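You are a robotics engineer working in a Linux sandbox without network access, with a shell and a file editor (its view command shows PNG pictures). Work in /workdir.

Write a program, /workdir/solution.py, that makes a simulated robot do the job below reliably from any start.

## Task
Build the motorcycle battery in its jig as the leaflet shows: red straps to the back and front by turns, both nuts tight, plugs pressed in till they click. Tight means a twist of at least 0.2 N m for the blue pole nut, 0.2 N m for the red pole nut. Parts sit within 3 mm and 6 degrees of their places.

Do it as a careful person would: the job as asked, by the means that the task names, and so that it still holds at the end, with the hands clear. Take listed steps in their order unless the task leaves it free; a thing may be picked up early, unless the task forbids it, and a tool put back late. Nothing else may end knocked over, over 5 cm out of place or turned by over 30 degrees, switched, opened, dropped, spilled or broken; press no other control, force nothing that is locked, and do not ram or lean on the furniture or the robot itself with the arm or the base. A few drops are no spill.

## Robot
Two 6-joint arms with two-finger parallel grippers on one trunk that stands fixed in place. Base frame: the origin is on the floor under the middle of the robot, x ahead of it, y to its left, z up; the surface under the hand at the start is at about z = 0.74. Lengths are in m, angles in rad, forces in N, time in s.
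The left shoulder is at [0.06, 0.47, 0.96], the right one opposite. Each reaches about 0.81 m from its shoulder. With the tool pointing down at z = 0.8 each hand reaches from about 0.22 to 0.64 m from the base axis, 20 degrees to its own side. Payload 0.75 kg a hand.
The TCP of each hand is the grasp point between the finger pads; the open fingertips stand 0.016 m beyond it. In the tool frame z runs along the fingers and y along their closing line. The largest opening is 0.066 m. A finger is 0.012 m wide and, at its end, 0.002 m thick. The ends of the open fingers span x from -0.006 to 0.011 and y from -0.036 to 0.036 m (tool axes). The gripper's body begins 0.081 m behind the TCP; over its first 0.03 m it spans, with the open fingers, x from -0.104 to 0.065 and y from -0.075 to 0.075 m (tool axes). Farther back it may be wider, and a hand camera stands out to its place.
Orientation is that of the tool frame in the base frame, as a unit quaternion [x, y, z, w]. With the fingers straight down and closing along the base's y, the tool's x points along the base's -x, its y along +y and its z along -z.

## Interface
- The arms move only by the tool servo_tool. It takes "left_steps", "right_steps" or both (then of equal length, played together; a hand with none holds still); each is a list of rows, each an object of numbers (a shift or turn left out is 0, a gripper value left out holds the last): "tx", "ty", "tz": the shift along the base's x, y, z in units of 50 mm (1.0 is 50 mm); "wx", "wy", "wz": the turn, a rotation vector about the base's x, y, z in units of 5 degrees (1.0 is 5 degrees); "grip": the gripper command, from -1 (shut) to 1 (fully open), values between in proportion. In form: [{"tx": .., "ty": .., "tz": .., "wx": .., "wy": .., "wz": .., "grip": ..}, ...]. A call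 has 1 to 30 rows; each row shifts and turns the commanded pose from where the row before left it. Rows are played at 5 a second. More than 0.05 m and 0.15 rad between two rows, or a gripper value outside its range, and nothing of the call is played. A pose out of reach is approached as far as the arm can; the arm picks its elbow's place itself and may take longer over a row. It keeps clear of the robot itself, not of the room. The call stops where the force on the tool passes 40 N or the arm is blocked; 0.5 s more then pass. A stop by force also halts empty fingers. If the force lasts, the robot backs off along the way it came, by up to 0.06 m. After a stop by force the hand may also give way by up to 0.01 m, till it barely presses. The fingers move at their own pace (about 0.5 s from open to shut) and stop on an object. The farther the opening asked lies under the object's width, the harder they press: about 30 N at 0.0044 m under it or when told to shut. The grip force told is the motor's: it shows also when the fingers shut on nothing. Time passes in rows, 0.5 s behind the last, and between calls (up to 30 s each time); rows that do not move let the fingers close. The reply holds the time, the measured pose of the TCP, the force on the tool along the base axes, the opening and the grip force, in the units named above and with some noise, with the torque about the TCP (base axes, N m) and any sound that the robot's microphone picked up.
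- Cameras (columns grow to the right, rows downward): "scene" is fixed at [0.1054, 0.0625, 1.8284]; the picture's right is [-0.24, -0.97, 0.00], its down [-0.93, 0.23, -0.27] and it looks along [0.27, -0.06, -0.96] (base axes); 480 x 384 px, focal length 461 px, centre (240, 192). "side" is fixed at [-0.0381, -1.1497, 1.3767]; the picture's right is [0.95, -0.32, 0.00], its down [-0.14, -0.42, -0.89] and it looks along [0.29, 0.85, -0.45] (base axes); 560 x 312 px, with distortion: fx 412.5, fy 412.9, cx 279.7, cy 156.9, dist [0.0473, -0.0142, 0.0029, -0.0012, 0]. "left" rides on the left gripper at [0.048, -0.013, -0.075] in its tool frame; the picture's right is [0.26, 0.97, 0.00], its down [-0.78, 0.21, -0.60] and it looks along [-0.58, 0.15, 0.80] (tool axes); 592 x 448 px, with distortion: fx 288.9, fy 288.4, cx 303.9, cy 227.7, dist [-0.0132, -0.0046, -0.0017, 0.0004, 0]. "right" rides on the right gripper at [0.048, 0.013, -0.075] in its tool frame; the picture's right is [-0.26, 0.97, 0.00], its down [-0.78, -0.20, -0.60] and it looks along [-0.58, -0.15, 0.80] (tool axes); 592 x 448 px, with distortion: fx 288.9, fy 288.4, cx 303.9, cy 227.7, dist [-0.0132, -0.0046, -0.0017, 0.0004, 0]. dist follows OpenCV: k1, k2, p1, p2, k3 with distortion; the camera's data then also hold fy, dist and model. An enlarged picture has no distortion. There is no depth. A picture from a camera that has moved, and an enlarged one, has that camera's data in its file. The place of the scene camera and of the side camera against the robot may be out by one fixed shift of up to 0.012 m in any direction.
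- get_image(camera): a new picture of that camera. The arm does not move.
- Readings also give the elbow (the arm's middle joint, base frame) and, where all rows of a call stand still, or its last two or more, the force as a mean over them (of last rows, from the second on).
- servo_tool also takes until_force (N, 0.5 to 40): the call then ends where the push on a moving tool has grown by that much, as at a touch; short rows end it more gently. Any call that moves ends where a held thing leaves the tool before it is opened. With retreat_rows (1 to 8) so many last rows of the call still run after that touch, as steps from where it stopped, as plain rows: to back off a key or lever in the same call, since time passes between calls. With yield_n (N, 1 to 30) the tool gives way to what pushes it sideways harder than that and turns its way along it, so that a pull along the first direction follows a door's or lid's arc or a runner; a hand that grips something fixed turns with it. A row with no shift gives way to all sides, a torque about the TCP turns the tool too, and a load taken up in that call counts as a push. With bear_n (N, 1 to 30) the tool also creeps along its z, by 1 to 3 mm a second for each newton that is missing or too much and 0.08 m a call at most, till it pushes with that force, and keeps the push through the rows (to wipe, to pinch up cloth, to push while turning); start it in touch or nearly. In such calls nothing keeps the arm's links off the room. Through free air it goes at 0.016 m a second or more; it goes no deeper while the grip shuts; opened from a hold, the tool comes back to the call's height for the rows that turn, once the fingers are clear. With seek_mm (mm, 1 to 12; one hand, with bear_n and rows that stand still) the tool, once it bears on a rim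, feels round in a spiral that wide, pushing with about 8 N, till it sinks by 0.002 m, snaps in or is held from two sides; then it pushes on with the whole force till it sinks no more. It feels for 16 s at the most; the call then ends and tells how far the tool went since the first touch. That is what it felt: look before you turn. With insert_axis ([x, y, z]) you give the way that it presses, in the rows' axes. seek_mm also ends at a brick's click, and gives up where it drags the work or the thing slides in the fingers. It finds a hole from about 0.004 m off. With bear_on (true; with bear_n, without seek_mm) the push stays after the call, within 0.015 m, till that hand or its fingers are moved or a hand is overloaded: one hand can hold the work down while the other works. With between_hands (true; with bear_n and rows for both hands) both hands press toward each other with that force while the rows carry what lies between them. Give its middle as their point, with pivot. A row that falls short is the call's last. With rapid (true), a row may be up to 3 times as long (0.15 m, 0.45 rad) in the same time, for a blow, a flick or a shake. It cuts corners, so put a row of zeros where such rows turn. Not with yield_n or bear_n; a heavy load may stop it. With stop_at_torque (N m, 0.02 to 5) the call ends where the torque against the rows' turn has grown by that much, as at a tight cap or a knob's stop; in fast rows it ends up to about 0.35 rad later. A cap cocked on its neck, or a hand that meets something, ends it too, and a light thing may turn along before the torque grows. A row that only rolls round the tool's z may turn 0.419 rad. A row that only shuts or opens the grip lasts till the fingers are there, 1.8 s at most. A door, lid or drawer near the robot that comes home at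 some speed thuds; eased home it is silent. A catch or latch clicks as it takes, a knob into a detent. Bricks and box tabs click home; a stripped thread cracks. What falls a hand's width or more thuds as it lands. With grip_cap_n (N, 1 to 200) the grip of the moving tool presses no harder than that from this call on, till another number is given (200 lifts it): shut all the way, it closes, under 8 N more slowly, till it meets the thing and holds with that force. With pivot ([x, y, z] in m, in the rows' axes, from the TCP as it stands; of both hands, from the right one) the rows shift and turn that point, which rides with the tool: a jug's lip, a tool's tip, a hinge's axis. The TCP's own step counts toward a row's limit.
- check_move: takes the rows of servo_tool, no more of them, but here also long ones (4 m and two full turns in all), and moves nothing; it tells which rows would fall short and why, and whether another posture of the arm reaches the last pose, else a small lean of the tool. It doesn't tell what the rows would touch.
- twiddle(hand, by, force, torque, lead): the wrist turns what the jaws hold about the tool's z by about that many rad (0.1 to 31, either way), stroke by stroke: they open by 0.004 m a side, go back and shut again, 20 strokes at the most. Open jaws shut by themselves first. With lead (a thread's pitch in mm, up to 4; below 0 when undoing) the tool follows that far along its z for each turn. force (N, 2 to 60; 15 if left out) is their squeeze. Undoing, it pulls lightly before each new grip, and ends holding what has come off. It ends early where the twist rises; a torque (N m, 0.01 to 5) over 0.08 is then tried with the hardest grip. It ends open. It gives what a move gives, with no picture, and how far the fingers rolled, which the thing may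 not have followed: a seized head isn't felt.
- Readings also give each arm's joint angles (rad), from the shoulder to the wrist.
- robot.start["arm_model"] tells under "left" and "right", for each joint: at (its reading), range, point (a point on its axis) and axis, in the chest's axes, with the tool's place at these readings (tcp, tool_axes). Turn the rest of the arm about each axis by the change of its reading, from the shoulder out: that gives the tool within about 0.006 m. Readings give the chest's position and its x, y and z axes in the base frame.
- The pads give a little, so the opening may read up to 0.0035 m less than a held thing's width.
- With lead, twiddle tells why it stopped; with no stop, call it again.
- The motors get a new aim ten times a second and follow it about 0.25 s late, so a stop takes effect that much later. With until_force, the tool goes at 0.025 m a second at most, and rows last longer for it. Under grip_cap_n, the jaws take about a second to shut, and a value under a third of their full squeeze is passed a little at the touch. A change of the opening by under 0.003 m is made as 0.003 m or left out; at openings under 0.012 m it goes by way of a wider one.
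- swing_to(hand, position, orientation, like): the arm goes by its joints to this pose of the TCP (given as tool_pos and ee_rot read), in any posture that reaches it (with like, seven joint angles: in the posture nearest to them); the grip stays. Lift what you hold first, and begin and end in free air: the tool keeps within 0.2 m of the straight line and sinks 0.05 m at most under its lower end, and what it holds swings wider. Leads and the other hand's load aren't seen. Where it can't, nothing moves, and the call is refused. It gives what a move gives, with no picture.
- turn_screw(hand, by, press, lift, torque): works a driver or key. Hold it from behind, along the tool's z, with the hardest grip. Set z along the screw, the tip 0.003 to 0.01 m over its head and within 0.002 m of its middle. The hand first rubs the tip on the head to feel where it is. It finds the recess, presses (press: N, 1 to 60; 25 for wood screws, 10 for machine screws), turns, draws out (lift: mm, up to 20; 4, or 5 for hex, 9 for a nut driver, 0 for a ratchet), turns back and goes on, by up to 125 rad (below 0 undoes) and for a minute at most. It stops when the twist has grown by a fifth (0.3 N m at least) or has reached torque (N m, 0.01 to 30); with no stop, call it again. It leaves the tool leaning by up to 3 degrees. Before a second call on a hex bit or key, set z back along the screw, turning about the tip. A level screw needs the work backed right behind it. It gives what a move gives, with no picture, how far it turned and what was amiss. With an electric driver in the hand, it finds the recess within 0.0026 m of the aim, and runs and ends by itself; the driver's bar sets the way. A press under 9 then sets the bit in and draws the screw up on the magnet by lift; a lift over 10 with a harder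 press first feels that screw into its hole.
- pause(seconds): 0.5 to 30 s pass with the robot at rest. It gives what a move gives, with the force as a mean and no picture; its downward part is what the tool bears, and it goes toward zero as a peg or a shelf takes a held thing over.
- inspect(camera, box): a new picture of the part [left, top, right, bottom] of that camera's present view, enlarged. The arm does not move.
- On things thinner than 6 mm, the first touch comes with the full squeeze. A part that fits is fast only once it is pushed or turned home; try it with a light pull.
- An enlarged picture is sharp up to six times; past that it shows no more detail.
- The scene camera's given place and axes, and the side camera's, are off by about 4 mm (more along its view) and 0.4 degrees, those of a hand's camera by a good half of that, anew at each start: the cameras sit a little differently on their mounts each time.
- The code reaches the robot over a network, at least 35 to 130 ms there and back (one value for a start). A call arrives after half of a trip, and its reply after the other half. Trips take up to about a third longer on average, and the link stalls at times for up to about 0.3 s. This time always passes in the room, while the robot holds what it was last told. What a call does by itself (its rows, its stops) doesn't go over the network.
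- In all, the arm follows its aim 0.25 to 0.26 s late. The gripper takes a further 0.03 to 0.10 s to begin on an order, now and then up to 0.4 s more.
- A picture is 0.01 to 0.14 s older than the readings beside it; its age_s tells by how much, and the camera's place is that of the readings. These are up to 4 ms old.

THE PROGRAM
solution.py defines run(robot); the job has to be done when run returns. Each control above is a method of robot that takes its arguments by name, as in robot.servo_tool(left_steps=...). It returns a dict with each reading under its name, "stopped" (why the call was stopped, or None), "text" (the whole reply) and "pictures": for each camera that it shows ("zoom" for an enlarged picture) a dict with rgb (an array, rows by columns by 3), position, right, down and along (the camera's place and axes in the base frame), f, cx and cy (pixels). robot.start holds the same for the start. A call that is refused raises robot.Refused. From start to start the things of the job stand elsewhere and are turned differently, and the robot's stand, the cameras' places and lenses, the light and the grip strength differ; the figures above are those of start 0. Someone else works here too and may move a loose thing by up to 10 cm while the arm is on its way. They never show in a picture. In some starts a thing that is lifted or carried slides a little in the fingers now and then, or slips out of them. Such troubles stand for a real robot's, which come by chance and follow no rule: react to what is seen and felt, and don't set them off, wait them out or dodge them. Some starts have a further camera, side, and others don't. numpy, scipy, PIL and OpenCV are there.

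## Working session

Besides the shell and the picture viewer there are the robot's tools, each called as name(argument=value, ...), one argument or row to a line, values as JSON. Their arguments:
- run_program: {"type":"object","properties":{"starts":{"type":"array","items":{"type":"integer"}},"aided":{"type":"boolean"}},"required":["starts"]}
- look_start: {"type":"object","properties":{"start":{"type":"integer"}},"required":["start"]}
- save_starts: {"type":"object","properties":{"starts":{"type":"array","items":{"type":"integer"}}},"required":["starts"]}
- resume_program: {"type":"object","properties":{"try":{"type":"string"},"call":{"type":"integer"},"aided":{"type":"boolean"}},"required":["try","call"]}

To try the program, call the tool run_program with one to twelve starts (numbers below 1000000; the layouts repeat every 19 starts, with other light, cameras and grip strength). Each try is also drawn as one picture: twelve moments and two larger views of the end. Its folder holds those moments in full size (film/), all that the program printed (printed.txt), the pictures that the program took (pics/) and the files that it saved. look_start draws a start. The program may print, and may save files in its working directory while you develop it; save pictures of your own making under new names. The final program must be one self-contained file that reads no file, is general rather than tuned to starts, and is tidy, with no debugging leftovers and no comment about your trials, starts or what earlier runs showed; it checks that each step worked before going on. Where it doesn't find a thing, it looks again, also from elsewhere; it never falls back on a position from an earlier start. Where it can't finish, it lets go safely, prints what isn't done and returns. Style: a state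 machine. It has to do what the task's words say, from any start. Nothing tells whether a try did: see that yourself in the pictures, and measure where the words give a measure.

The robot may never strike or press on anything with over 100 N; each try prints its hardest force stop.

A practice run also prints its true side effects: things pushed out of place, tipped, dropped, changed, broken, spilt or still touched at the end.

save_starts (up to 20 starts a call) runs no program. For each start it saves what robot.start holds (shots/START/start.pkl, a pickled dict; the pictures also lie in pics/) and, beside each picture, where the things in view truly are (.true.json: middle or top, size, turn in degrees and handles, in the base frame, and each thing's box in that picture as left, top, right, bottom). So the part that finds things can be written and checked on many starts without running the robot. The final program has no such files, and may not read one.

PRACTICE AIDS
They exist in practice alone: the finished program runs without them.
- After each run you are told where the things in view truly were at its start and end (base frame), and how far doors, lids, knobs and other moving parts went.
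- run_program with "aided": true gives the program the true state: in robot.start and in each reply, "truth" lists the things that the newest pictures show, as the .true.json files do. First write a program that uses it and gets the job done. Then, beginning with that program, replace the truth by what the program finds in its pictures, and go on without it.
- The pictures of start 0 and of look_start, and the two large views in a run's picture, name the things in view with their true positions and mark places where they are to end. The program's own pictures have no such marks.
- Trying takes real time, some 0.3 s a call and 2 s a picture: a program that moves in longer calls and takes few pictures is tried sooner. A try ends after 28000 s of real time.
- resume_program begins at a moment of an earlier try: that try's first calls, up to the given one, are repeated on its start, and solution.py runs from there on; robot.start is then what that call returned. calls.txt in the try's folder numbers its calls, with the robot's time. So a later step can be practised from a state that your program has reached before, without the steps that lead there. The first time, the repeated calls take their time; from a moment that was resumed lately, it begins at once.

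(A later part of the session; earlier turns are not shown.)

```bash
cd /workdir; cat src/s6_plan.py
```

```text
# ---------------------------------------------------------------- the table, and ways to move things

TRAVEL = TABLE + 0.18           # height at which the lowest point of hand and load passes over all else
LOW = TABLE + 0.03              # and at which a load is carried where nothing is in its way
TABLE_FRONT = -0.19             # how far the table can be used in front of the case's middle
RELAY_PLACES = [(0.32, -0.12), (0.32, -0.03), (0.32, 0.03), (0.32, 0.12), (0.52, -0.2), (0.5, 0.28)]
HAND_BODY = [Solid([oblong((-x, x), (-y, y), z) for x, y in ((0.021, 0.076), (0.033, 0.01)) for z in (-0.112, -0.0795)]),
             box((0.02, -0.025, -0.12), (0.067, 0.025, -0.071)),
             box((-0.105, -0.026, -0.14), (-0.02, 0.026, -0.086)),
             column(0, 0, 0.045, -0.25, -0.11)]
HAND_CLOUD = np.concatenate([solid.cloud(0.012) for solid in finger_solids(0.04) + HAND_BODY])
LEANS = sorted(np.arange(-175, 181, 5) * DEG, key=abs)
MAX_SLANT = 56 * DEG

# gap: how much wider than the part the fingers open; reach and grasp: the tool's pose in the part's axes as
# it takes the part and as it then holds it; target: where the part is to go; last: whether that is its seat.
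Move = namedtuple('Move', 'cost arm part grip gap lean reach grasp target last', defaults=[None] * 9)
NO_MOVE = Move(np.inf)


class Part:
    def __init__(self, kind, pose, supplied=False):
        self.kind, self.pose, self.supplied = kind, pose, supplied
        self.fitted = self.on_thread = False
        self.failures = []          # arms and leans with which moving it went wrong

    @property
    def shape(self):
        return self.kind.supplied if self.supplied else self.kind.shape


class Relief:
    """The height of what stands on the table, widened by a margin."""

    CELL, CORNER, SIZE = 3 * MM, np.array([0.0, -0.75]), np.array([300, 500])

    def __init__(self, points, margin):
        heights = np.full(self.SIZE, TABLE)
        np.maximum.at(heights, self.cells(points), points[:, 2])
        size = 2 * round(margin / self.CELL) + 1
        self.heights = cv2.dilate(heights, cv2.getStructuringElement(cv2.MORPH_ELLIPSE, (size, size)))

    def cells(self, points):
        return tuple(np.moveaxis(np.clip((points[..., :2] - self.CORNER) / self.CELL, 0, self.SIZE - 1).astype(int), -1, 0))

    def headroom(self, points):
        return points[:, 2] - self.heights[self.cells(points)]

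    def level(self, view, pixel):
        """The height of the surface on which a small thing that shows at a pixel would lie."""
        ray = view.on_level(pixel, np.arange(TABLE + 0.15, TABLE, -2 * MM)[:, None])
        return self.heights[self.cells(ray[np.argmax(self.headroom(ray) < 6 * MM)])]


class Table:
    """What is known to stand on the table."""

    def __init__(self, case, leaflet):
        self.case, self.leaflet = case, leaflet
        self.middle = np.array([case[0, 3] + TABLE_FRONT + 0.08, 0])        # the place that both arms reach best
        self.parts = []
        walls = np.r_[CASE.cloud(), UNDER_COVER.cloud()]
        walls = np.r_[walls[walls[:, 2] < RIM - MM], CASE.rows[:, :3]]
        self.fixed = np.r_[apply(case, walls), apply(leaflet, LEAFLET.solids[0][0].cloud(6 * MM))]
        self.pockets = None
        self.holders = Shape()

    def place_holders(self):
        """The rack and the tray are grids of pockets, which are told from the parts that stand in them."""
        self.pockets = []
        for holder in (RACK, TRAY):
            feet = [apply(inverse(self.case), part.pose[:3, 3]) for part in self.parts
                    if part.supplied and part.kind.holder is holder]
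            for a, b in itertools.product(feet, feet):
                foot = apply(self.case, (a[0], b[1], holder.height))
                if np.linalg.norm(a - b) < 0.06 and not self.has_pocket(holder, foot):
                    self.pockets.append((holder, foot))
                    self.fixed = np.r_[self.fixed, apply(frame(foot, self.case[:3, :3]), holder.solid.cloud())]
                    self.holders.solids.append((holder.screen if holder is TRAY else holder.solid, inverse(frame(foot, self.case[:3, :3]))))

    def has_pocket(self, holder, point, aside=0.0):
        """Whether a pocket lies about so far aside of a point; at first any point may have one."""
        return self.pockets is None or any(holder is other and np.linalg.norm((point - foot)[:2]) < aside + 0.012
                                           for other, foot in self.pockets)

    def obstacles(self, but=None):
        return np.concatenate([self.fixed] + [apply(part.pose, part.kind.cloud)
                                              for part in self.parts if part is not but])

    def ledges(self):
        """The relief of all that a part can come to lie on, which the sloping leaflet is not."""
        points = self.obstacles()
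        return Relief(points[apply(inverse(self.leaflet), points)[:, 0] < -MM], 3 * MM)

    def neighbours(self, part):
        """The small loose parts close to one."""
        return [other for other in self.parts if other is not part and other.kind.round and not (other.fitted or other.supplied)
                and np.linalg.norm((other.pose - part.pose)[:3, 3]) < 0.05]

    def blockers(self, but=()):
        """The shapes that may hide others, but for some parts or shapes."""
        things = [(part.kind.shape, part.pose) for part in self.parts if part not in but]
        return [(shape, pose, 0.3 * MM) for shape, pose in things + [(CASE, self.case), (LEAFLET, self.leaflet), (self.holders, np.eye(4))]
                if shape not in but]

    def coloured(self, colour):
        """Clouds of points over the known things that have a colour throughout."""
        return [apply(self.case, block.points) for block in JIG_BLOCKS if colour == BLUE] + [
            apply(part.pose, part.kind.cloud) for part in self.parts if part.kind.round and part.kind.colour == colour]

    def explains(self, view, pixel, colour, level):
        """Whether a patch of colour, seen over a level, is printed on the leaflet or belongs to a known part."""
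        end, eye = apply(inverse(self.leaflet), [view.on_level(pixel, level), view.camera[:3, 3]])
        if LEAFLET.hides(end[None], eye, 0)[0]:
            return True
        marks = [apply(part.pose, part.kind.mark) for part in self.parts if part.kind.colour == colour]
        return any(np.linalg.norm(view.pixels(mark) - pixel) < 0.012 * view.scale(mark) for mark in marks)

    def has_room_for(self, new):
        """Whether a part that seems new is not just a known one, seen again."""
        return all(np.linalg.norm(apply(part.pose, part.kind.middle) - apply(new.pose, new.kind.middle)) > 0.014
                   for part in self.parts if part.kind.colour == new.kind.colour and part.kind.round == new.kind.round)

    def free_spots(self, part, rest):
        """Stances with room around them in which the part can be put down: between the arms, or before one."""
        relief = Relief(self.obstacles(part), 3 * MM)
        free = relief.heights == TABLE
        free[:int(max(0.22, self.case[0, 3] + TABLE_FRONT) / relief.CELL)] = False
        room = distance_transform_edt(free) * relief.CELL
        places = np.array(list(itertools.product(np.arange(0.26, 0.66, 0.012), np.arange(-0.36, 0.36, 0.012))))
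        for yaw in [0] if part.kind.round and abs(rest[2, 2]) > 0.9 else np.arange(0, 360, 30) * DEG:
            pose = frame(R=rot_z(yaw)) @ rest
            footprint = np.unique(np.round(apply(pose, part.kind.cloud)[:, :2] / (8 * MM)), axis=0) * 8 * MM
            gap = room[relief.cells(places[:, None] + footprint)].min(1)
            merit = np.where(gap > 0.012, np.minimum(gap, 0.05), -1)
            for best in {np.argmax(merit - 0.25 * np.linalg.norm(places - wish, axis=1)) for wish in RELAY_PLACES}:
                if merit[best] > 0:
                    yield Stance(self, part, moved(pose, (*places[best], TABLE)))


def clearance(tool, solids, points):
    """The least distance of the hand from some points."""
    local, least = apply(inverse(tool), points), 0.012
    for solid in solids:
        near = local[((local > solid.points.min(0) - least) & (local < solid.points.max(0) + least)).all(1)]
        least = min(least, solid.distance(near).min(initial=least))
    return least


def trunk_gap(arm, tool):
    """How far the hand, where the robot reckons it to be, stays from the robot's own trunk."""
    if tool[0, 3] > 0.38:
        return 0.1
    x, y, z = apply(arm.chain(arm.joints_for(tool))[0], HAND_CLOUD).T
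    return min(np.maximum(x - 0.18, z - 0.83).min(), np.max([x - 0.15, 0.36 - abs(y), z - 0.95], axis=0).min())


def hover(arm, tool, height, point=FINGERTIP):
    """The pose raised, and tipped toward the shoulder about a point of the tool if it is too far."""
    tool = raised(tool, height)
    pivot = apply(tool, point)
    tip = turned_about(pivot, rot(unit(np.cross(UP, arm.shoulder - pivot)) * DEG))
    for _ in range(35):
        if arm.stretch(tool) < 0.598:
            break
        tool = tip @ tool
    return tool


class Stance:
    """A pose of a part, from which it has to go straight up by so much, and how it can be held there.

    gap: how much wider than the part the fingers are around it; aside: how far it is off their middle.
    """

    def __init__(self, table, part, pose, rise=0.03, gap=12 * MM, aside=0.0, grip=None):
        self.table, self.part, self.pose, self.rise, self.gap, self.aside = table, part, pose, rise, gap, aside
        self.grip = grip or part.kind.grip_at(pose)
        self.tilt = 0 if self.grip.swings else tilt_of(pose)
        self.floor = min(TABLE, apply(pose, part.kind.cloud)[:, 2].min())
        self.efforts = functools.cache(self.efforts)

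    def points(self):
        points = self.table.obstacles(self.part)
        return points[np.linalg.norm(points - self.pose[:3, 3] - 0.1 * UP, axis=1) < 0.27]

    def swing(self, grip, turn):
        """The angle by which the part is off upright about the line between the fingers, if it swings back by itself."""
        return np.arctan2(self.pose[2, :3] @ rot_z(turn)[:, 0], self.pose[2, 2]) if grip.swings else 0

    def reach(self, grip, turn, slide, lean):
        """The tool's pose for a hold."""
        return self.pose @ grip.grasp(turn, slide, lean - self.swing(grip, turn)) @ frame((0, self.aside, 0))

    def efforts(self, arm, grip, lean):
        """What speaks against each of a grip's holds."""
        if abs(abs(lean) - self.tilt) > MAX_SLANT or np.linalg.norm(self.pose[:3, 3] - arm.shoulder) > 0.95:
            return np.full(len(grip.holds), np.inf)
        return np.array([np.inf if grip.swings and abs(lean - self.swing(grip, turn)) > 92 * DEG else
                         self.effort(arm, grip, self.reach(grip, turn, slide, lean)) + abs(slide) / 0.04
                         for turn, slide in grip.holds])

    def least_effort(self, arms):
        return min(self.efforts(arm, self.grip, lean).min() for arm in arms for lean in LEANS[::3])

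    def effort(self, arm, grip, tool, slack=0.0):
        """What speaks against a pose of the tool here; slack widens the limits."""
        slant = np.arccos(np.clip(-tool[2, 2], -1, 1))
        opened = min(grip.width + self.gap, MAX_OPENING)
        solids = finger_solids(opened, 0 if self.aside else grip.width if self.tilt > 0.3 else opened)
        lowest = min(apply(tool, finger.points)[:, 2].min() for finger in solids) - self.floor
        if slant > MAX_SLANT + slack / 3 or lowest < -(0.5 + 20 * slack) * MM:
            return np.inf
        if (strain := arm.strain(tool)) >= 1 + slack:
            return np.inf
        strain = max(strain, arm.strain(raised(tool, self.rise)), (0.03 - trunk_gap(arm, tool)) / 0.02)
        if strain >= 1 + slack:
            return np.inf
        above = hover(arm, tool, 0.07)
        fingers = clearance(tool, solids, self.points)
        body = min(clearance(tool, HAND_BODY, self.points),
                   apply(tool, HAND_CLOUD[HAND_CLOUD[:, 2] < -0.06])[:, 2].min() - TABLE,
                   clearance(above, solids + HAND_BODY, self.points) if above[2, 2] != tool[2, 2] else 1)
        if fingers < (0.5 - 10 * slack) * MM or body < (3 - 10 * slack) * MM:
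            return np.inf
        return (0.5 * (slant / (25 * DEG)) ** 2 + (tool[2, 1] / 0.3) ** 2 + 2 * strain ** 2
                + 2 * max(0, 1 - fingers / (5 * MM)) ** 2 + 3 * max(0, 1 - body / (12 * MM)) ** 2)


def skim(arm, relief, goal, corners):
    """The poses in which the held part follows some corners as low as it can; the hand turns on the longest leg."""
    foot, load = arm.foot(), arm.load()
    stops = np.array([apply(arm.tool(), foot), *corners, apply(goal, foot)])
    lengths = np.linalg.norm(np.diff(stops[:, :2], axis=0), axis=1)
    q0, q1, tools = arm.q, arm.joints_for(goal), [arm.tool()]
    for leg, length in enumerate(lengths):
        turning = leg == lengths.argmax()
        count = int(max(length / 0.025, turning * np.abs(q1 - q0).max() / 0.14)) + 1
        for t in np.arange(1, count + 1) / count:
            tool = arm.tool(q0 + t * (q1 - q0)) if turning else tools[-1]
            tools.append(moved(tool, (1 - t) * stops[leg] + t * stops[leg + 1] - apply(tool, foot)))
    feet = np.array([apply(tool, foot)[2] for tool in tools])
    heights = np.maximum(LOW, feet + [0.014 - relief.headroom(apply(tool, load)).min() for tool in tools])
    heights = maximum_filter1d(heights, 3)
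    heights[[0, -1]] = np.maximum(heights, feet)[[0, -1]]
    heights[-2] = heights[-2:].max()
    return [hover(arm, tool, height, foot) for tool, height in zip(tools, heights - feet)]


def low_route(arm, table, goal):
    """The way for a held part on which it would fall least far and into the open; None if there is none."""
    relief, foot = Relief(table.obstacles(arm.part), 0.021), arm.foot()
    start, end = (apply(inverse(table.case) @ tool, foot) for tool in (arm.tool(), goal))
    front = -CASE_X - 0.035 - arm.part.kind.cloud[:, 0].max()
    gate, corner = (front, end[1], end[2]), (front, np.sign(start[1]) * (CASE_Y + 0.07), end[2])
    limit = max(0.9, arm.strain(arm.tool()), arm.strain(goal)) + 0.1

    def risk(tools):
        feet = np.array([apply(inverse(table.case) @ tool, foot) for tool in [arm.tool(), *tools, goal]])
        near = (feet[:, 0] > front + 0.02) & (np.abs(feet[:, 1]) < CASE_Y + 0.1)
        behind = (feet[:, 0] > 0.02) & (np.abs(feet[:, 1]) < CASE_Y + 0.06)
        return np.linalg.norm(np.diff(feet, axis=0), axis=1) @ (feet[:, 2] * (1 + near + 2 * behind))[1:]

    routes = [skim(arm, relief, goal, [apply(table.case, point) for point in corners])
              for corners in ([], [gate], [corner, gate])]
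    return next((tools for tools in sorted(routes, key=risk)
                 if all(arm.strain(tool) < limit and trunk_gap(arm, tool) > 0.008 for tool in tools)), None)


def best_move(arms, start, end, limit=np.inf):
    """The easiest way for one arm to take a part from one stance to another, if it costs less than the limit."""
    part, grip, best = start.part, start.grip, NO_MOVE._replace(cost=limit)
    if grip.swings and end.tilt:
        return NO_MOVE
    for lean, arm in itertools.product((np.pi / 2, -np.pi / 2) if grip.by_ends else LEANS, arms):
        slants = np.abs(abs(lean) - np.array([start.tilt, end.tilt]))
        if slants.max() > MAX_SLANT or 0.5 * (slants ** 2).sum() / (25 * DEG) ** 2 > best.cost:
            continue
        warned = sum(3 for failed in part.failures if failed[0] is arm and abs(failed[1] - lean) < 8 * DEG)
        picks = start.efforts(arm, grip, lean) + (0.3 if lean < 0 else 0) + warned
        if picks.min() >= best.cost:
            continue
        places = end.efforts(arm, grip, lean)
        i, j = (picks.argmin(), places.argmin()) if part.kind.round else [(picks + places).argmin()] * 2
        if picks[i] + places[j] < best.cost:
            reach, grasp = inverse(part.pose) @ start.reach(grip, *grip.holds[i], lean), grip.grasp(*grip.holds[i], lean)
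            target = end.pose @ frame(R=rot_z(grip.holds[j, 0] - grip.holds[i, 0]))
            best = Move(picks[i] + places[j], arm, part, grip, start.gap, lean, reach, grasp, target, False)
    return best if best.arm else NO_MOVE


def awkward(table, part):
    """Costs and stances in which the fingers, as they shut, have to push or turn a small part into their grip."""
    kind = part.kind
    for grip, side, yaw in itertools.product((kind.grip, kind.end_grip), (0, -1, 1), (0, -1, 1)):
        gap = MAX_OPENING - grip.width if side else 12 * MM
        pose = turned_about(apply(part.pose, kind.middle), rot_z(25 * DEG * yaw)) @ part.pose
        yield (2 * abs(side) + 3 * abs(yaw) * np.sin(tilt_of(pose)),
               Stance(table, part, pose, gap=gap, aside=side * (gap / 2 - 6 * MM), grip=grip))


def relay(arms, starts, spots, goal, best):
    """The first move of a way over spots on the table, if one is easier than the best move so far."""
    detour = 8.0 if goal.part.kind.holder else 4.0
    reached = [(cost, start, None) for cost, start in starts]
    while reached:
        cost, stance, first = reached.pop(min(range(len(reached)), key=lambda k: reached[k][0]))
        if cost >= best.cost:
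            break
        if first and stance not in spots:
            continue
        spots = [spot for spot in spots if spot is not stance]
        move = best_move(arms, stance, goal, best.cost - cost)
        if move.arm:
            best = (first or move._replace(last=True))._replace(cost=cost + move.cost)
        for spot in spots if cost + detour < best.cost and cost < 4 * detour else ():
            move = best_move(arms, stance, spot, best.cost - cost - detour)
            if move.arm:
                reached.append((cost + detour + move.cost, spot, first or move))
    return best


def make_room(table, arms):
    """A move that takes a small part away from the middle of the table."""
    def distance(thing):
        return np.linalg.norm(thing.pose[:2, 3] - table.middle)

    for part in sorted(table.parts, key=distance):
        if part.kind.round and not (part.fitted or part.supplied) and distance(part) < 0.11:
            start = Stance(table, part, part.pose)
            moves = [best_move(arms, start, spot) for spot in table.free_spots(part, np.eye(4)) if distance(spot) > 0.13]
            if any(move.arm for move in moves):
                return min(moves, key=lambda move: move.cost)
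    return NO_MOVE


def pushes(table, arms, part):
    """Yields the straight pushes with the shut fingertips that bring a part to a better place."""
    solid, wide = (Relief(table.obstacles(part), margin) for margin in (0, 9 * MM))
    cloud = apply(part.pose, part.kind.cloud)
    low = cloud[cloud[:, 2] < cloud[:, 2].min() + 0.02]
    middle, top = low.mean(0), low[:, 2].max()
    hands = [(arm, frame(R=rot(np.r_[lean, 0] * DEG) @ hand_axes(yaw * DEG, 0)) @ frame(-FINGERTIP)) for arm in arms
             for yaw in range(0, 360, 15) for lean in itertools.product((-32, -18, -6, 6, 18, 32), repeat=2)]
    before, during = (Stance(table, thing, part.pose, gap=0) for thing in (Part(part.kind, None), part))

    def overlap(shift):
        return np.mean(solid.headroom(cloud + shift) < -4 * MM)

    def trouble(shift):
        return (min(Stance(table, part, moved(part.pose, shift)).least_effort(arms), 15)
                + 40 * np.linalg.norm((middle + shift)[:2] - table.middle))

    now = trouble(np.zeros(3))
    for R in map(rot_z, np.arange(0, 360, 30) * DEG):
        along, across, _ = ((low - middle) @ R).T
        gap = 0.014 * R[:, 0]
        first = np.r_[middle[:2], top - 7 * MM] + along[np.abs(across) < 0.01].min(initial=0) * R[:, 0] - gap
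        first[2] = max(first[2], wide.heights[wide.cells(first)] + 3 * MM)
        efforts = [before.effort(arm, SHUT, moved(hand, first), 0.15) for arm, hand in hands]
        for shift in np.outer((0.012, 0.025, 0.05, 0.075, 0.1), R[:, 0]):
            efforts = [effort if effort == np.inf else max(effort, during.effort(arm, SHUT, moved(hand, first + gap + shift), 0.15))
                       for effort, (arm, hand) in zip(efforts, hands)]
            if (min(efforts) == np.inf or first[2] > top - 2 * MM or overlap(shift) > overlap(0) + 0.02
                    or (middle + shift)[0] < table.case[0, 3] + TABLE_FRONT + 0.05):
                break
            if (then := trouble(shift)) < now:
                arm, hand = hands[np.argmin(efforts)]
                reach = inverse(part.pose) @ moved(hand, first)
                yield Move(then + min(efforts) / 3, arm, part, SHUT, 0, 0, reach, reach, moved(part.pose, gap + shift), False)


def plan(table, arms, parts, goal):
    """The first move on the easiest way to bring one of some like parts to a goal, by way of the table if need be."""
    kind, best = parts[0].kind, NO_MOVE
    starts = [Stance(table, part, part.pose)
              for part in sorted(parts, key=lambda part: np.linalg.norm((part.pose - goal.pose)[:2, 3]))]
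    for start in starts:
        move = best_move(arms, start, goal, best.cost - 0.5)
        best = move._replace(last=True) if move.arm else best
    for start, plain in [(start, True) for start in starts] + [(start, False) for start in starts if kind.round]:
        rests = [rest for rest in kind.rests if tilt_of(rest) < start.tilt + 0.7
                 and (kind.round or max(rest[2, 2], rest[2, :3] @ start.pose[2, :3]) > 0.7)]
        spots = [spot for rest in rests for spot in table.free_spots(start.part, rest)] if best.cost > 4 else []
        best = relay(arms, [(0, start)] if plain else awkward(table, start.part), spots, goal, best)
        if best.arm:
            return best
    if not kind.round and min(start.least_effort(arms) for start in starts) < np.inf:
        best = make_room(table, arms)
    return best if best.arm else min((move for part in parts if not part.supplied for move in pushes(table, arms, part)),
                                     key=lambda move: move.cost, default=NO_MOVE)


def best_stroke(table, arms, nut):
    """The arm, its lean and the highest and lowest turn between which it can best screw a nut on."""
    stance, turns = Stance(table, nut, nut.pose, 0.015, 9 * MM), nut.kind.grip.holds[:, 0]
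    best = 0, None
    for lean, arm in itertools.product(np.arange(0, 51, 5) * DEG, arms):
        easy = np.tile(stance.efforts(arm, stance.grip, lean) < 1.7 + 0.5 * (lean / (25 * DEG)) ** 2, 2)
        for first in range(len(turns)):
            count = np.argmin(np.r_[easy[first:first + len(turns) - 3], False]) - 1
            merit = count / (1 + (lean / (30 * DEG)) ** 2)
            if merit > best[0]:
                best = merit, (arm, lean, turns[first] + count * turns[1], turns[first])
    return best[1]
```

```bash
cd /workdir; cat src/s7_skills.py
```

```text
# ---------------------------------------------------------------- handling parts

LIGHT = 5           # N with which the fingers push a part about, or let it swing


def allow(level, height, tilt=1.0, turn=1.0):
    return np.array([level * MM, level * MM, height * MM, tilt * DEG, tilt * DEG, turn * DEG])


class Hand(Arm):
    """An arm with what it holds."""

    def __init__(self, robot, name):
        super().__init__(robot, name)
        self.part, self.hold = None, None       # hold: the part's pose in the tool's axes
        self.width = 0.0                        # of the part, between the fingers
        self.parked = False

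    def foot(self):
        return FINGERTIP if self.part is None else self.hold[:3, 3]

    def held_pose(self):
        return self.tool() @ self.hold

    def load(self):
        """Points all over the hand and what it holds, in the tool's axes."""
        return np.r_[HAND_CLOUD, apply(self.hold, self.part.kind.cloud)]

    def offset(self, tool):
        """Where the fingertips, or the foot of what they hold, are against where they would be at a pose."""
        return apply(self.tool(), self.foot()) - apply(tool, self.foot())

    # Moving

    def upright_path(self, tool, start, end, step=0.025):
        heights = np.linspace(start, end, int(abs(end - start) / step) + 2)[1:]
        return [self.joints_for(hover(self, tool, h, self.foot())) for h in heights]

    def lift(self, height, step=0.008):
        self.play(self.upright_path(self.tool(), 0, height, step))

    def rise(self):
        height = TRAVEL - apply(self.tool(), self.foot())[2]
        if height > 0.005:
            self.lift(height, 0.025)

    def travel(self, tool):
        self.parked = False
        self.rise()
        self.sweep(tool, self.foot())

    def approach(self, table, tool, height):
        """Goes to a height above a pose: with a load by a low way if there is one, or else over the top of everything."""
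        route = self.part and low_route(self, table, hover(self, tool, height, self.foot()))
        if route:
            self.play([self.joints_for(pose) for pose in route + route[-1:] * 2])
            top = apply(route[-1], self.foot())[2] - apply(tool, self.foot())[2]
        else:
            top = max(height, TRAVEL - apply(tool, self.foot())[2])
            self.travel(hover(self, tool, top, self.foot()))
        if top > height + MM and np.linalg.norm(self.offset(raised(tool, top))) < 0.03:
            path = self.upright_path(tool, top, height)
            self.play(path + path[-1:] * 2)
        if np.linalg.norm(self.offset(raised(tool, height))) > 0.02:
            raise Blocked

    def draw_out(self, table):
        """Takes a group from between its neighbours toward the robot, if that way is free."""
        relief, load = Relief(table.obstacles(self.part), 9 * MM), self.load()
        tools = [moved(self.tool(), -d * table.case[:3, 0]) for d in np.arange(1, 7) * 0.015]
        if all(relief.headroom(apply(tool, load)).min() > 6 * MM and self.strain(tool) < 1 and trunk_gap(self, tool) > 0.008
               for tool in tools):
            self.play([self.joints_for(tool) for tool in tools])

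    def park(self, aside=0.42):
        if self.parked != aside:
            self.travel(frame((0.25, -aside * self.side, 1.03), hand_axes(0, 0)))
            self.parked = aside

    def lower(self, tool, end, force, step=2.5 * MM, enough=-np.inf):
        """Goes down toward a height above a pose till it is low enough or held back; gives the height it got to.

        The joints' friction can stop a move too, so a stop only counts if the next try gets no farther.
        """
        height = self.offset(tool)[2]
        for attempt in range(5):
            arrived = self.play(self.upright_path(tool, height, end, step), touching=True, until_force=force + attempt)
            before, height = height, self.offset(tool)[2]
            if arrived or height < enough or attempt and before - height < 0.4 * MM:
                break
        return height

    # Looking

    def view_of(self, table, shape, pose, spare, but=()):
        view = look(self, around(shape, pose, spare))
        view.blockers += table.blockers([self.part, *but])
        if self.part:
            view.blockers.append((self.part.kind.shape, self.held_pose(), 0.5 * MM))
        return view

    def register(self, table, shape, pose):
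        """The shift and turn by which the case, or its cover, shows off its pose from here."""
        view = self.view_of(table, shape, pose, 0, [shape])
        fit = view.search(shape, [pose], seen_from(self, pose) + spread(2 * MM, 0.4 * DEG), 6 * MM)
        return fit.pose @ inverse(pose) if fit.score > 0.35 else np.eye(4)

    def post_shift(self, table, top):
        """How far a post, which has some play, stands off the pose of its top."""
        view = self.view_of(table, POST, top, 6 * MM, [part for part in table.parts if part.fitted])
        fit = view.search(POST, [top], spread(np.array([1.2, 1.2, 0.3]) * MM, 0.1 * DEG), 2 * MM)
        return (fit.pose - top)[:3, 3] * (fit.score > 0.4)

    def inspect_hold(self):
        """Measures how the part sits in the fingers, in which it may have slid and turned."""
        kind, pose, tool = self.part.kind, self.held_pose(), self.tool()
        if self.opening < self.width - 7 * MM:
            raise Lost
        covariance = carried(inverse(self.hold) @ frame(FINGERTIP),
                             spread(np.array([2, 0.5, 2]) * MM, np.array([1, 6, 1.5]) * DEG))
        best = None
        for pitch, reach in ((6, 4 * MM), (60, 10 * MM)):
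            poses = [tool @ turned_about(FINGERTIP, rot_y(a * DEG)) @ self.hold
                     for a in sorted(range(-pitch, pitch + 1, 6), key=abs)]
            view = look(self, np.concatenate([around(kind.shape, guess, reach) for guess in poses]))
            fit = view.search(kind.shape, poses, covariance, reach)
            best = fit if best is None or fit.score > best.score + 0.1 else best
            if best.score > 0.45:
                break
        if best.score > 0.35:
            self.hold = inverse(tool) @ best.pose

    # Taking and leaving

    def reach_down(self, tool):
        """Brings the open fingers around a part; tells whether they got there."""
        for height in (0.02, 0.012):
            if not self.go(raised(tool, height), 0.008):
                return False
            self.align(raised(tool, height), allow(1.8, 4, 2, 2), FINGERTIP, 2)
        depth = 0.0
        for _ in range(3):
            height = self.lower(tool, -depth, 6, 3 * MM, 1.5 * MM)
            if height < 1.5 * MM:
                break
            depth += min(height, 6 * MM)
        if np.linalg.norm(self.offset(tool)[:2]) > 2 * MM or self.offset(tool)[2] < -3 * MM:
            self.align(raised(tool, max(self.offset(tool)[2], 0)), allow(2, 2.5, 2, 2), FINGERTIP, 3)
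        return np.linalg.norm(self.offset(tool)[:2]) < 5 * MM and abs(self.offset(tool)[2]) < 4 * MM

    def close_on(self, part, grasp, width, squeeze):
        """Shuts the fingers, gently till they have centred the part, and tells whether they have it."""
        for force in (LIGHT, LIGHT, LIGHT, 2.5 * LIGHT):
            self.grip(0, grip_cap_n=force)
            if self.opening < width + 3 * MM:
                break
        if force != squeeze:
            self.grip(0, grip_cap_n=squeeze)
        if not width - 7 * MM < self.opening < width + 3 * MM:
            return False
        slip = untwist(frame(-FINGERTIP) @ inverse(self.tool()) @ part.pose @ grasp @ frame(FINGERTIP))
        self.part, self.width, part.supplied = part, width, False
        self.hold = frame(FINGERTIP) @ twist(slip * (1, 0, 1, 0, 1, 0)) @ frame(-FINGERTIP) @ inverse(grasp)
        return True

    def swing_up(self, grasp):
        """Raises a lightly held group over its foot, so that it swings upright between the fingers."""
        pose, tool = self.held_pose(), self.tool()
        spoke = apply(tool, FINGERTIP) - pose[:3, 3]
        swing = rotvec(Rotation.align_vectors([UP], [spoke])[0].as_matrix())
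        path = [moved(tool, rot(t * swing) @ spoke - spoke + t * (TABLE - pose[2, 3]) * UP * (pose[2, 3] < TABLE + 0.012))
                for t in np.linspace(0.1, 1, 12)]
        self.play([self.joints_for(pose) for pose in path], touching=True)
        self.lift(0.012, 4 * MM)
        self.grip(0, grip_cap_n=BY_STRAPS.squeeze)
        self.hold = inverse(grasp)
        self.inspect_hold()

    def release(self):
        part, self.part = self.part, None
        part.pose = self.held_pose()
        self.grip(self.width + 6 * MM)
        self.lift(0.035)

    def let_go(self):
        """Leaves the held part on whatever is right under it."""
        self.lower(self.tool(), TABLE - self.held_pose()[2, 3], 5)
        self.release()

    # Fitting

    def tap(self, target, step, inside):
        """Lowers the part over a target till it is held back or inside; gives where its foot got to."""
        tool = target @ inverse(self.hold)
        above = raised(tool, step.entry + 5 * MM)
        self.go(above, 5 * MM)
        self.align(above, allow(0.6 * step.catch / MM, 2.5, 1.2, 6 if step.kind.round else 0.8), self.foot(), 4)
        self.lower(tool, step.entry - step.depth - 8 * MM, 5, 1.5 * MM, inside)
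        return self.offset(tool)

    def enter(self, target, step):
        """Taps where the way in most likely is, till the part goes in. Each miss rules a place out.

        A nut only sinks a little, which is told against a tap on the rim of its post.
        """
        places = np.array(list(itertools.product(np.arange(-6, 6.1, 0.5), repeat=2))) * MM
        ray = unit((target - self.camera())[:2, 3])
        belief = np.exp(-((places @ ray / (1.7 * MM)) ** 2 + (places @ (ray[1], -ray[0]) / MM) ** 2) / 2)

        def takes(place):
            return np.exp(-(np.linalg.norm(places - place, axis=-1) / step.catch) ** 4)

        inside = step.entry - step.depth
        if step.kind in NUTS:
            rim = self.tap(moved(target, 4 * MM * unit(self.tool()[:3, 1] * (1, 1, 0))), step, inside)[2]
            inside = np.clip(rim - step.entry, -1.5 * MM, 1.5 * MM) + step.entry - 1.5 * MM
        for attempt in range(6):
            if attempt or step.kind in NUTS:
                self.lift(5 * MM, 3 * MM)
                self.inspect_hold()
            aim = places[np.argmax(takes(places[:, None]) @ belief)]
            reached = self.tap(moved(target, (*aim, 0)), step, inside)
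            if reached[2] < inside:
                return True
            belief *= 1 - 0.9 * takes(aim + reached[:2])
        return False

    def push_home(self, target):
        """Lowers a part that has gone in till it sits; gives its height over the target."""
        tool = target @ inverse(self.hold)
        for _ in range(2):
            tool = moved(tool, self.offset(tool) * (0.5, 0.5, 0))
            height = self.lower(tool, -5 * MM, 6, 4 * MM if self.offset(tool)[2] > 0.03 else 1.5 * MM, 2 * MM)
            if height < 2.5 * MM:
                break
        return height

    def push_till_click(self, tool):
        for force in (13, 20, 27):
            if not self.clicked:
                self.play(self.upright_path(tool, self.offset(tool)[2], -(4 + 0.7 * force) * MM, 1.5 * MM),
                          touching=True, until_force=force)
        self.play([self.q])

    def press(self, point):
        """Presses down on a point with the shut fingertips till there is a click."""
        R = self.tool()[:3, :3]
        corner = FINGERTIP - (5 * MM * np.sign(R[2, 0]) if abs(R[2, 0]) > 0.15 else 0, 0, 0)
        tool = frame(point - R @ corner, R)
        self.grip(0, grip_cap_n=15)
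        self.go(raised(tool, 0.008), 0.008)
        self.align(raised(tool, 0.008), allow(1.5, 3, 3, 5), FINGERTIP, 3)
        self.push_till_click(tool)
        self.lift(0.03)

    def screw_on(self, nut, lean, first, last, height):
        """Turns a nut that stands so high over its seat, stroke by stroke; tells whether it got tight."""
        seat, grip = raised(nut.pose, -height), nut.kind.grip

        def grasp(turn, rise):
            return raised(seat, rise) @ grip.grasp(turn, 0, lean)

        def arc(start, end, rise, sink=0.0):
            count = int(abs(end - start) / 0.135) + 1
            return [self.joints_for(grasp(start + (end - start) * k / count, rise - sink * k / count))
                    for k in range(1, count + 1)]

        def turn_now(near):
            return near + difference(self.tool(), grasp(near, 0))[5]

        turn, turned, firm = first, 0.0, 0
        while turned < 2 * np.pi * (height / PITCH + 4):
            rise = max(height - turned / (2 * np.pi) * PITCH, 0)
            self.play(arc(turn, first, rise))
            self.align(grasp(first, rise), allow(1.2, 2, 2, 5), grip.pad, 2)
            if turned < 2 * np.pi:      # till its thread holds the nut, it is kept down on the post
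                rise += min(self.offset(grasp(first, rise))[2], 0) - 3 * MM
            self.grip(0, grip_cap_n=grip.squeeze)
            if self.opening < grip.width - 4 * MM:
                return False
            before = self.q[5]
            free = self.play(arc(first, last, rise, (first - last) / (2 * np.pi) * PITCH), True, stop_at_torque=0.2)
            turn = last if free else turn_now(first - min(abs(self.q[5] - before), first - last))
            turned += first - turn
            while not free and turn > last and self.opening > grip.width - 3.5 * MM:
                self.servo([{'wz': -0.6}, {}, {}], pivot=(seat - self.tool())[:3, 3].tolist())
                turn -= 0.6 * 5 * DEG
                torque = self.torque @ self.tool()[:3, 2] / self.tool()[2, 2]
                firm += torque > FIRM
                if torque > TIGHT or firm > 4:
                    self.grip(grip.width + 9 * MM)
                    return True
            self.grip(grip.width + 9 * MM)
        return False
```

```bash
cd /workdir; cat src/s8_job.py
```

```text
# ---------------------------------------------------------------- the job

class State(enum.Enum):
    FIND_FIXTURES = enum.auto()
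    CALIBRATE = enum.auto()
    SURVEY = enum.auto()
    CHOOSE = enum.auto()
    PUSH = enum.auto()
    PICK = enum.auto()
    SET_DOWN = enum.auto()
    FIT = enum.auto()
    CHECK = enum.auto()
    TIGHTEN = enum.auto()
    LOST = enum.auto()
    BLOCKED = enum.auto()
    FINISH = enum.auto()
    END = enum.auto()


class Job:
    """Each state is the method of its name, which gives the next state."""

    SETBACKS = 12           # allowed for any one step

    def __init__(self, robot):
        self.hands = [Hand(robot, 'left'), Hand(robot, 'right')]
        self.scene = SceneCamera(robot)
        self.random = np.random.default_rng(0)
        self.steps = leaflet_steps(1)       # those still to do
        self.table = None
        self.last_seen = None               # where to begin looking for what is missing
        self.move = None
        self.target = None                  # the present step's seat, as the working hand sees it
        self.felt_home = False
        self.setbacks = 0

    def setback(self, what, state):
        print(f'{self.steps[0].name}: {what}')
        self.setbacks += 1
        return state

    def missing(self):
        return (Counter(step.kind for step in self.steps)
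                - Counter(part.kind for part in self.table.parts if not part.fitted))

    def forget(self, part):
        self.last_seen = part.pose[:3, 3]
        self.table.parts.remove(part)

    def make_way_for(self, hand):
        for other in self.hands:
            if other is not hand:
                other.park()

    def goal(self, part):
        step = self.steps[0]
        return Stance(self.table, part, self.table.case @ step.seat, step.entry + 5 * MM, 6 * MM)

    def seen_seat(self, hand):
        """The shift and turn by which the battery shows off its known place from where a hand is."""
        if self.steps[0].kind in GROUPS + (COVER,):
            return hand.register(self.table, CASE, self.table.case)
        return hand.register(self.table, COVER.shape, self.table.case @ COVER_SEAT)

    def step_done(self):
        self.move.part.pose, self.move.part.fitted = self.table.case @ self.steps.pop(0).seat, True
        self.setbacks = 0
        return State.CHOOSE

    # States

    def find_fixtures(self):
        case = leaflet = Fit(None, 0.0, -np.inf, None)
        for sides in ((0.42, 0.42), (0.14, 0.42), (0.42, 0.14), (0.6, 0.6), (0.14, 0.14)):
            for hand, aside in zip(self.hands, sides):
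                hand.park(aside)
            case = max(case, find_case(self.scene), key=lambda fit: fit.score)
            if case.score > 0.35:
                leaflet = max(leaflet, find_leaflet(self.scene, case.pose), key=lambda fit: fit.evidence)
            if case.score > 0.55 and leaflet.evidence > 25:
                break
        if case.score < 0.35 or leaflet.evidence < 10:
            print('The case or the leaflet was not found.')
            return State.FINISH
        self.table, self.last_seen = Table(case.pose, leaflet.pose), case.pose[:3, 3] - (0.03, 0, 0)
        self.steps = leaflet_steps(-1 if case.pose[1, 3] > 0 else 1)
        return State.CALIBRATE

    def calibrate(self):
        for hand in self.hands:
            self.make_way_for(hand)
            lenses = []
            for count, tool in zip(range(24), calibration_poses(hand, self.table.case, self.random)):
                hand.travel(tool)
                misses = count - len(hand.sightings)
                sight_case(hand, self.table.case, max(0.27, 0.4 - 0.02 * misses))
                if sum(score > 0.6 for score, _ in lenses) < 3:
                    lenses.append(find_fingers(hand))
                if len(hand.sightings) == 9:
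                    break
            if len(hand.sightings) < 5:
                print(f'The {hand.name} hand does not find the case.')
                return State.FINISH
            best = [lens for _, lens in sorted(lenses, key=lambda pair: -pair[0])[:3]]
            hand.lens = best[0] @ twist(np.median([untwist(inverse(best[0]) @ lens) for lens in best], axis=0))
        return State.SURVEY

    def survey(self):
        if self.move and self.move.arm:
            scan(self.move.arm, self.table, self.missing, 0)
        poses = survey_poses(self.hands, self.table, self.last_seen, self.random)
        for count in range(14):
            if not self.missing():
                break
            hand, tool = next(poses)
            self.make_way_for(hand)
            hand.travel(tool)
            if hand.opening < MAX_OPENING - 3 * MM:
                hand.grip(MAX_OPENING)
            scan(hand, self.table, self.missing, count)
            if self.missing() and count % 7 == 6:
                scan(self.scene, self.table, self.missing, count)
        if self.table.pockets is None:
            self.table.place_holders()
        return State.CHOOSE

    def choose(self):
        if not self.steps or self.setbacks > self.SETBACKS:
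            return State.FINISH
        parts = [part for part in self.table.parts if part.kind is self.steps[0].kind and not part.fitted]
        if parts and parts[0].on_thread:
            return State.TIGHTEN
        if not parts:
            for part in [part for part in self.table.parts if part.kind.colour == self.steps[0].kind.colour and not part.fitted]:
                self.forget(part)
            self.setbacks += 2
            return self.setback('no such part is in sight', State.SURVEY)
        self.move = plan(self.table, self.hands, parts, self.goal(parts[0]))
        if self.move.arm is None:
            for part in parts:
                self.forget(part)
            self.setbacks += 2
            return self.setback('no way to move the part', State.SURVEY)
        return State.PUSH if self.move.grip is SHUT else State.PICK

    def push(self):
        hand, part, reach = self.move.arm, self.move.part, self.move.reach
        self.make_way_for(hand)
        hand.rise()
        hand.grip(0, grip_cap_n=15)
        hand.approach(self.table, part.pose @ reach, 0.04)
        if hand.reach_down(part.pose @ reach):
            hand.go(self.move.target @ reach, 5 * MM, touching=True, until_force=18)
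        hand.rise()
        hand.grip(MAX_OPENING)
        self.forget(part)
        return self.setback('the part had to be pushed from where it lay', State.SURVEY)

    def pick(self):
        hand, part, grip, gap, reach = self.move.arm, self.move.part, self.move.grip, self.move.gap, self.move.reach
        self.make_way_for(hand)
        hand.rise()
        hand.grip(grip.width + gap)
        hand.approach(self.table, part.pose @ reach, 0.04)
        expected = part.pose
        for other in self.table.neighbours(part) + [part]:
            view = hand.view_of(self.table, other.shape, other.pose, 0.012, [other])
            fit = refind(view, other, 0.012)
            found = fit.score > other.kind.sure * max(0.75, (other.kind not in GROUPS) - 0.04 * self.setbacks)
            if found:
                other.pose = fit.pose
        if not found:
            self.forget(part)
            return self.setback('the part is not where it was', State.SURVEY)
        if np.linalg.norm((part.pose - expected)[:3, 3]) > 0.02:
            return self.setback('the part has been moved', State.CHOOSE)
        if part.kind in GROUPS and not sort_group(view, part):
            return self.setback('this is another group, or it stands the other way round', State.CHOOSE)
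        if Stance(self.table, part, part.pose, gap=gap).effort(hand, grip, part.pose @ reach, 0.15) == np.inf:
            return self.setback('the part needs another hold', State.CHOOSE)
        in_rack = part.supplied and part.kind.holder is RACK
        swings = grip.swings and tilt_of(part.pose) > 20 * DEG
        if not (hand.reach_down(part.pose @ reach) and hand.close_on(
                part, reach if grip.swings else self.move.grasp, grip.width, LIGHT if swings else grip.squeeze)):
            hand.grip(grip.width + gap)
            hand.lift(0.04)
            part.failures.append((hand, self.move.lean))
            return self.setback('the fingers missed the part', State.CHOOSE)
        if swings:
            hand.swing_up(self.move.grasp)
        held = hand.tool()
        hand.lift(0.042 if in_rack else 0.028)
        if hand.offset(held)[2] < 0.012:
            hand.release()
            part.failures.append((hand, self.move.lean))
            return self.setback('the part does not come up', State.CHOOSE)
        if in_rack:
            hand.draw_out(self.table)
        return State.FIT if self.move.last else State.SET_DOWN

    def set_down(self):
        """Stands the held part on the table: at the planned spot, or else wherever that is easiest."""
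        hand, part = self.move.arm, self.move.part

        def effort(spot):
            return spot.effort(hand, self.move.grip, spot.pose @ inverse(hand.hold), 0.2) + 5 * tilt_of(spot.pose)

        spot = None if self.move.last else Stance(self.table, part, self.move.target)
        if spot:
            hand.approach(self.table, spot.pose @ inverse(hand.hold), 0.04)
        hand.inspect_hold()
        if spot is None or effort(spot) == np.inf:
            spot = min((spot for rest in part.kind.rests for spot in self.table.free_spots(part, rest)), key=effort)
            hand.approach(self.table, spot.pose @ inverse(hand.hold), 0.04)
        tool = spot.pose @ inverse(hand.hold)
        hand.go(raised(tool, 0.01), 0.006)
        hand.align(raised(tool, 0.01), allow(3, 3, 1, 5), hand.foot(), 3)
        hand.lower(tool, -8 * MM, 4, 1.5 * MM, 0.5 * MM)
        hand.release()
        part.pose = moved(spot.pose, (part.pose - spot.pose)[:3, 3] * (1, 1, 0))
        return State.CHOOSE

    def fit(self):
        step, hand, part = self.steps[0], self.move.arm, self.move.part
        self.target, self.felt_home, hand.clicked = self.move.target, False, False

        def in_reach():
            return self.goal(part).effort(hand, self.move.grip, self.move.target @ inverse(hand.hold), 0.25) < np.inf

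        for attempt in range(3):
            if attempt:
                hand.lift(0.025)
            elif in_reach():
                hand.approach(self.table, self.move.target @ inverse(hand.hold), step.entry + 0.028)
            hand.inspect_hold()
            if not in_reach():
                return self.setback('the part has slid too far in the fingers', State.SET_DOWN)
            shown = self.seen_seat(hand)
            self.target = shown @ self.move.target
            if step.kind in NUTS + (SEAL, BUSH):
                self.target = moved(self.target, hand.post_shift(self.table, raised(self.target, step.entry)))
            if hand.enter(self.target, step):
                break
        else:
            hand.lift(0.025)
            part.failures.append((hand, self.move.lean))
            return self.setback('the part does not go in', State.SET_DOWN)
        if step.kind is PLUG:
            hand.push_till_click(self.target @ inverse(hand.hold))
            self.felt_home = hand.clicked
        elif step.kind not in NUTS:
            self.felt_home = hand.push_home(self.target) < 3.5 * MM
        hand.release()
        if step.kind is PLUG and not hand.clicked:
            hand.press(apply(part.pose, 24 * MM * UP))
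            hand.grip(0.04)
        return State.CHECK

    def check(self):
        """Looks whether the part sits at its seat, or a nut on the start of its thread."""
        step, hand, part = self.steps[0], self.move.arm, self.move.part
        if not (self.felt_home or step.kind in NUTS):
            self.target = self.seen_seat(hand) @ self.move.target
        view = hand.view_of(self.table, part.shape, part.pose, 0.012, [part] + [
            other for other in self.table.parts if other.kind in GROUPS and step.kind not in GROUPS])
        released = max((part.pose - self.target)[2, 3], 0)
        poses = [raised(self.target, h) for h in np.arange(0, released + 4 * MM, 4 * MM)]
        fit = view.search(part.shape, poses, resting(part.kind, self.target, 1.2, 3, 2, 1.5), 3 * MM)
        height = (fit.pose - self.target)[2, 3]
        if fit.score < 0.75 * part.kind.sure and not self.felt_home:
            self.forget(part)
            return self.setback('the part is not at its seat', State.SURVEY)
        part.pose = raised(self.table.case @ step.seat, height)
        if step.kind in NUTS:
            part.on_thread = True
            return State.TIGHTEN
        if hand.clicked if step.kind is PLUG else self.felt_home or height < (8 if step.kind in GROUPS else 2.5) * MM:
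            return self.step_done()
        return self.setback('the part is not home', State.CHOOSE)

    def tighten(self):
        step, nut, grip = self.steps[0], self.move.part, self.move.grip
        stroke = best_stroke(self.table, self.hands, nut)
        if stroke is None:
            print('No hand can turn the nut.')
            return State.FINISH
        hand, lean, first, last = stroke
        self.make_way_for(hand)
        hand.rise()
        hand.grip(grip.width + 9 * MM)
        hand.approach(self.table, nut.pose @ grip.grasp(first, 0, lean), 0.035)
        seat = self.seen_seat(hand) @ self.table.case @ step.seat

        def find_nut():
            view = hand.view_of(self.table, nut.shape, raised(seat, 5 * MM), 0.01, self.table.parts)
            return view.search(nut.shape, [raised(seat, h * MM) for h in (8, 4, 0)],
                               resting(nut.kind, seat, 1.2, 2, 1.5, 1), 3 * MM)

        fit = find_nut()
        if fit.score < 0.75 * nut.kind.sure:
            self.forget(nut)
            return self.setback('the nut is not on its post', State.SURVEY)
        height = (fit.pose - seat)[2, 3]
        nut.pose = frame(fit.pose[:3, 3], nut.pose[:3, :3])
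        tight = hand.reach_down(nut.pose @ grip.grasp(first, 0, lean)) and hand.screw_on(nut, lean, first, last, height)
        hand.grip(grip.width + 9 * MM)
        hand.lift(0.035)
        seat = self.seen_seat(hand) @ self.table.case @ step.seat
        height = (find_nut().pose - seat)[2, 3]
        nut.pose = raised(self.table.case @ step.seat, height)
        if tight and height < 3.5 * MM:
            return self.step_done()
        nut.on_thread = height < 6 * MM or self.setbacks % 2 == 0
        return self.setback('the nut is not tight', State.CHOOSE)

    def lost(self):
        """The fingers may have caught the part elsewhere, so they open before the hand moves."""
        hand, part = self.move.arm, self.move.part
        if hand.part is None:
            hand.grip(self.move.grip.width + 9 * MM)
            return self.setback('the fingers slipped off', State.CHOOSE)
        hand.release()
        if self.move.last and np.linalg.norm((part.pose - self.move.target)[:2, 3]) < 0.02:
            return self.setback('the part slipped from the fingers over its seat', State.CHECK)
        self.forget(part)
        return self.setback('the part slipped from the fingers', State.SURVEY)

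    def blocked(self):
        hand, part = self.move.arm, self.move.part
        part.failures.append((hand, self.move.lean))
        self.move = self.move._replace(last=True)
        if hand.part and self.setbacks > self.SETBACKS + 2:
            hand.let_go()
        return self.setback('the hand did not get there', State.SET_DOWN if hand.part else State.CHOOSE)

    def finish(self):
        print('Not done: ' + ', '.join(step.name for step in self.steps) if self.steps else 'The battery is built.')
        for hand in sorted(self.hands, key=lambda hand: bool(hand.parked)):
            if hand.part:
                hand.let_go()
            elif not hand.parked and hand.opening < 0.035:
                hand.grip(0.035)
            hand.park()
        return State.END


def run(robot):
    job, state = Job(robot), State.FIND_FIXTURES
    while state is not State.END:
        try:
            state = getattr(job, state.name.lower())()
        except Lost:
            state = State.LOST
        except Blocked:
            state = State.BLOCKED
        except robot.Refused as refusal:
            print(f'The robot refused a call: {refusal}')
            state = State.END if state is State.FINISH else State.FINISH
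```

```bash
cd /workdir; cp -r src src_old8; cat dev/ed.py; grep -n "\.force\b" -r src dev/w.py | head; grep -n "NOT_GREEN" -r src dev/*.py | head
```

```text
def sub(f,a,b,n=1):
    p='/workdir/src/'+[x for x in __import__('os').listdir('/workdir/src') if x.startswith(f)][0]; t=open(p).read()
    assert t.count(a)>=1,(f,a)
    assert n==0 or t.count(a)==n,(f,a,t.count(a))
    open(p,'w').write(t.replace(a,b))
def between(f,a,b,new):
    p='/workdir/src/'+[x for x in __import__('os').listdir('/workdir/src') if x.startswith(f)][0]; t=open(p).read()
    assert t.count(a)==1,(f,a,t.count(a)); i=t.index(a); j=t.index(b,i+len(a)) if b else len(t)
    open(p,'w').write(t[:i]+new+t[j:])
src/s2_arm.py:155:        self.force = np.array(reply[self.name + '_contact_force'])
src/s3_vision.py:4:ANY, BRIGHT, DARK, RED, BLUE, YELLOW, GREEN, NOT_GREEN, NOT_BLUE = range(9)
```

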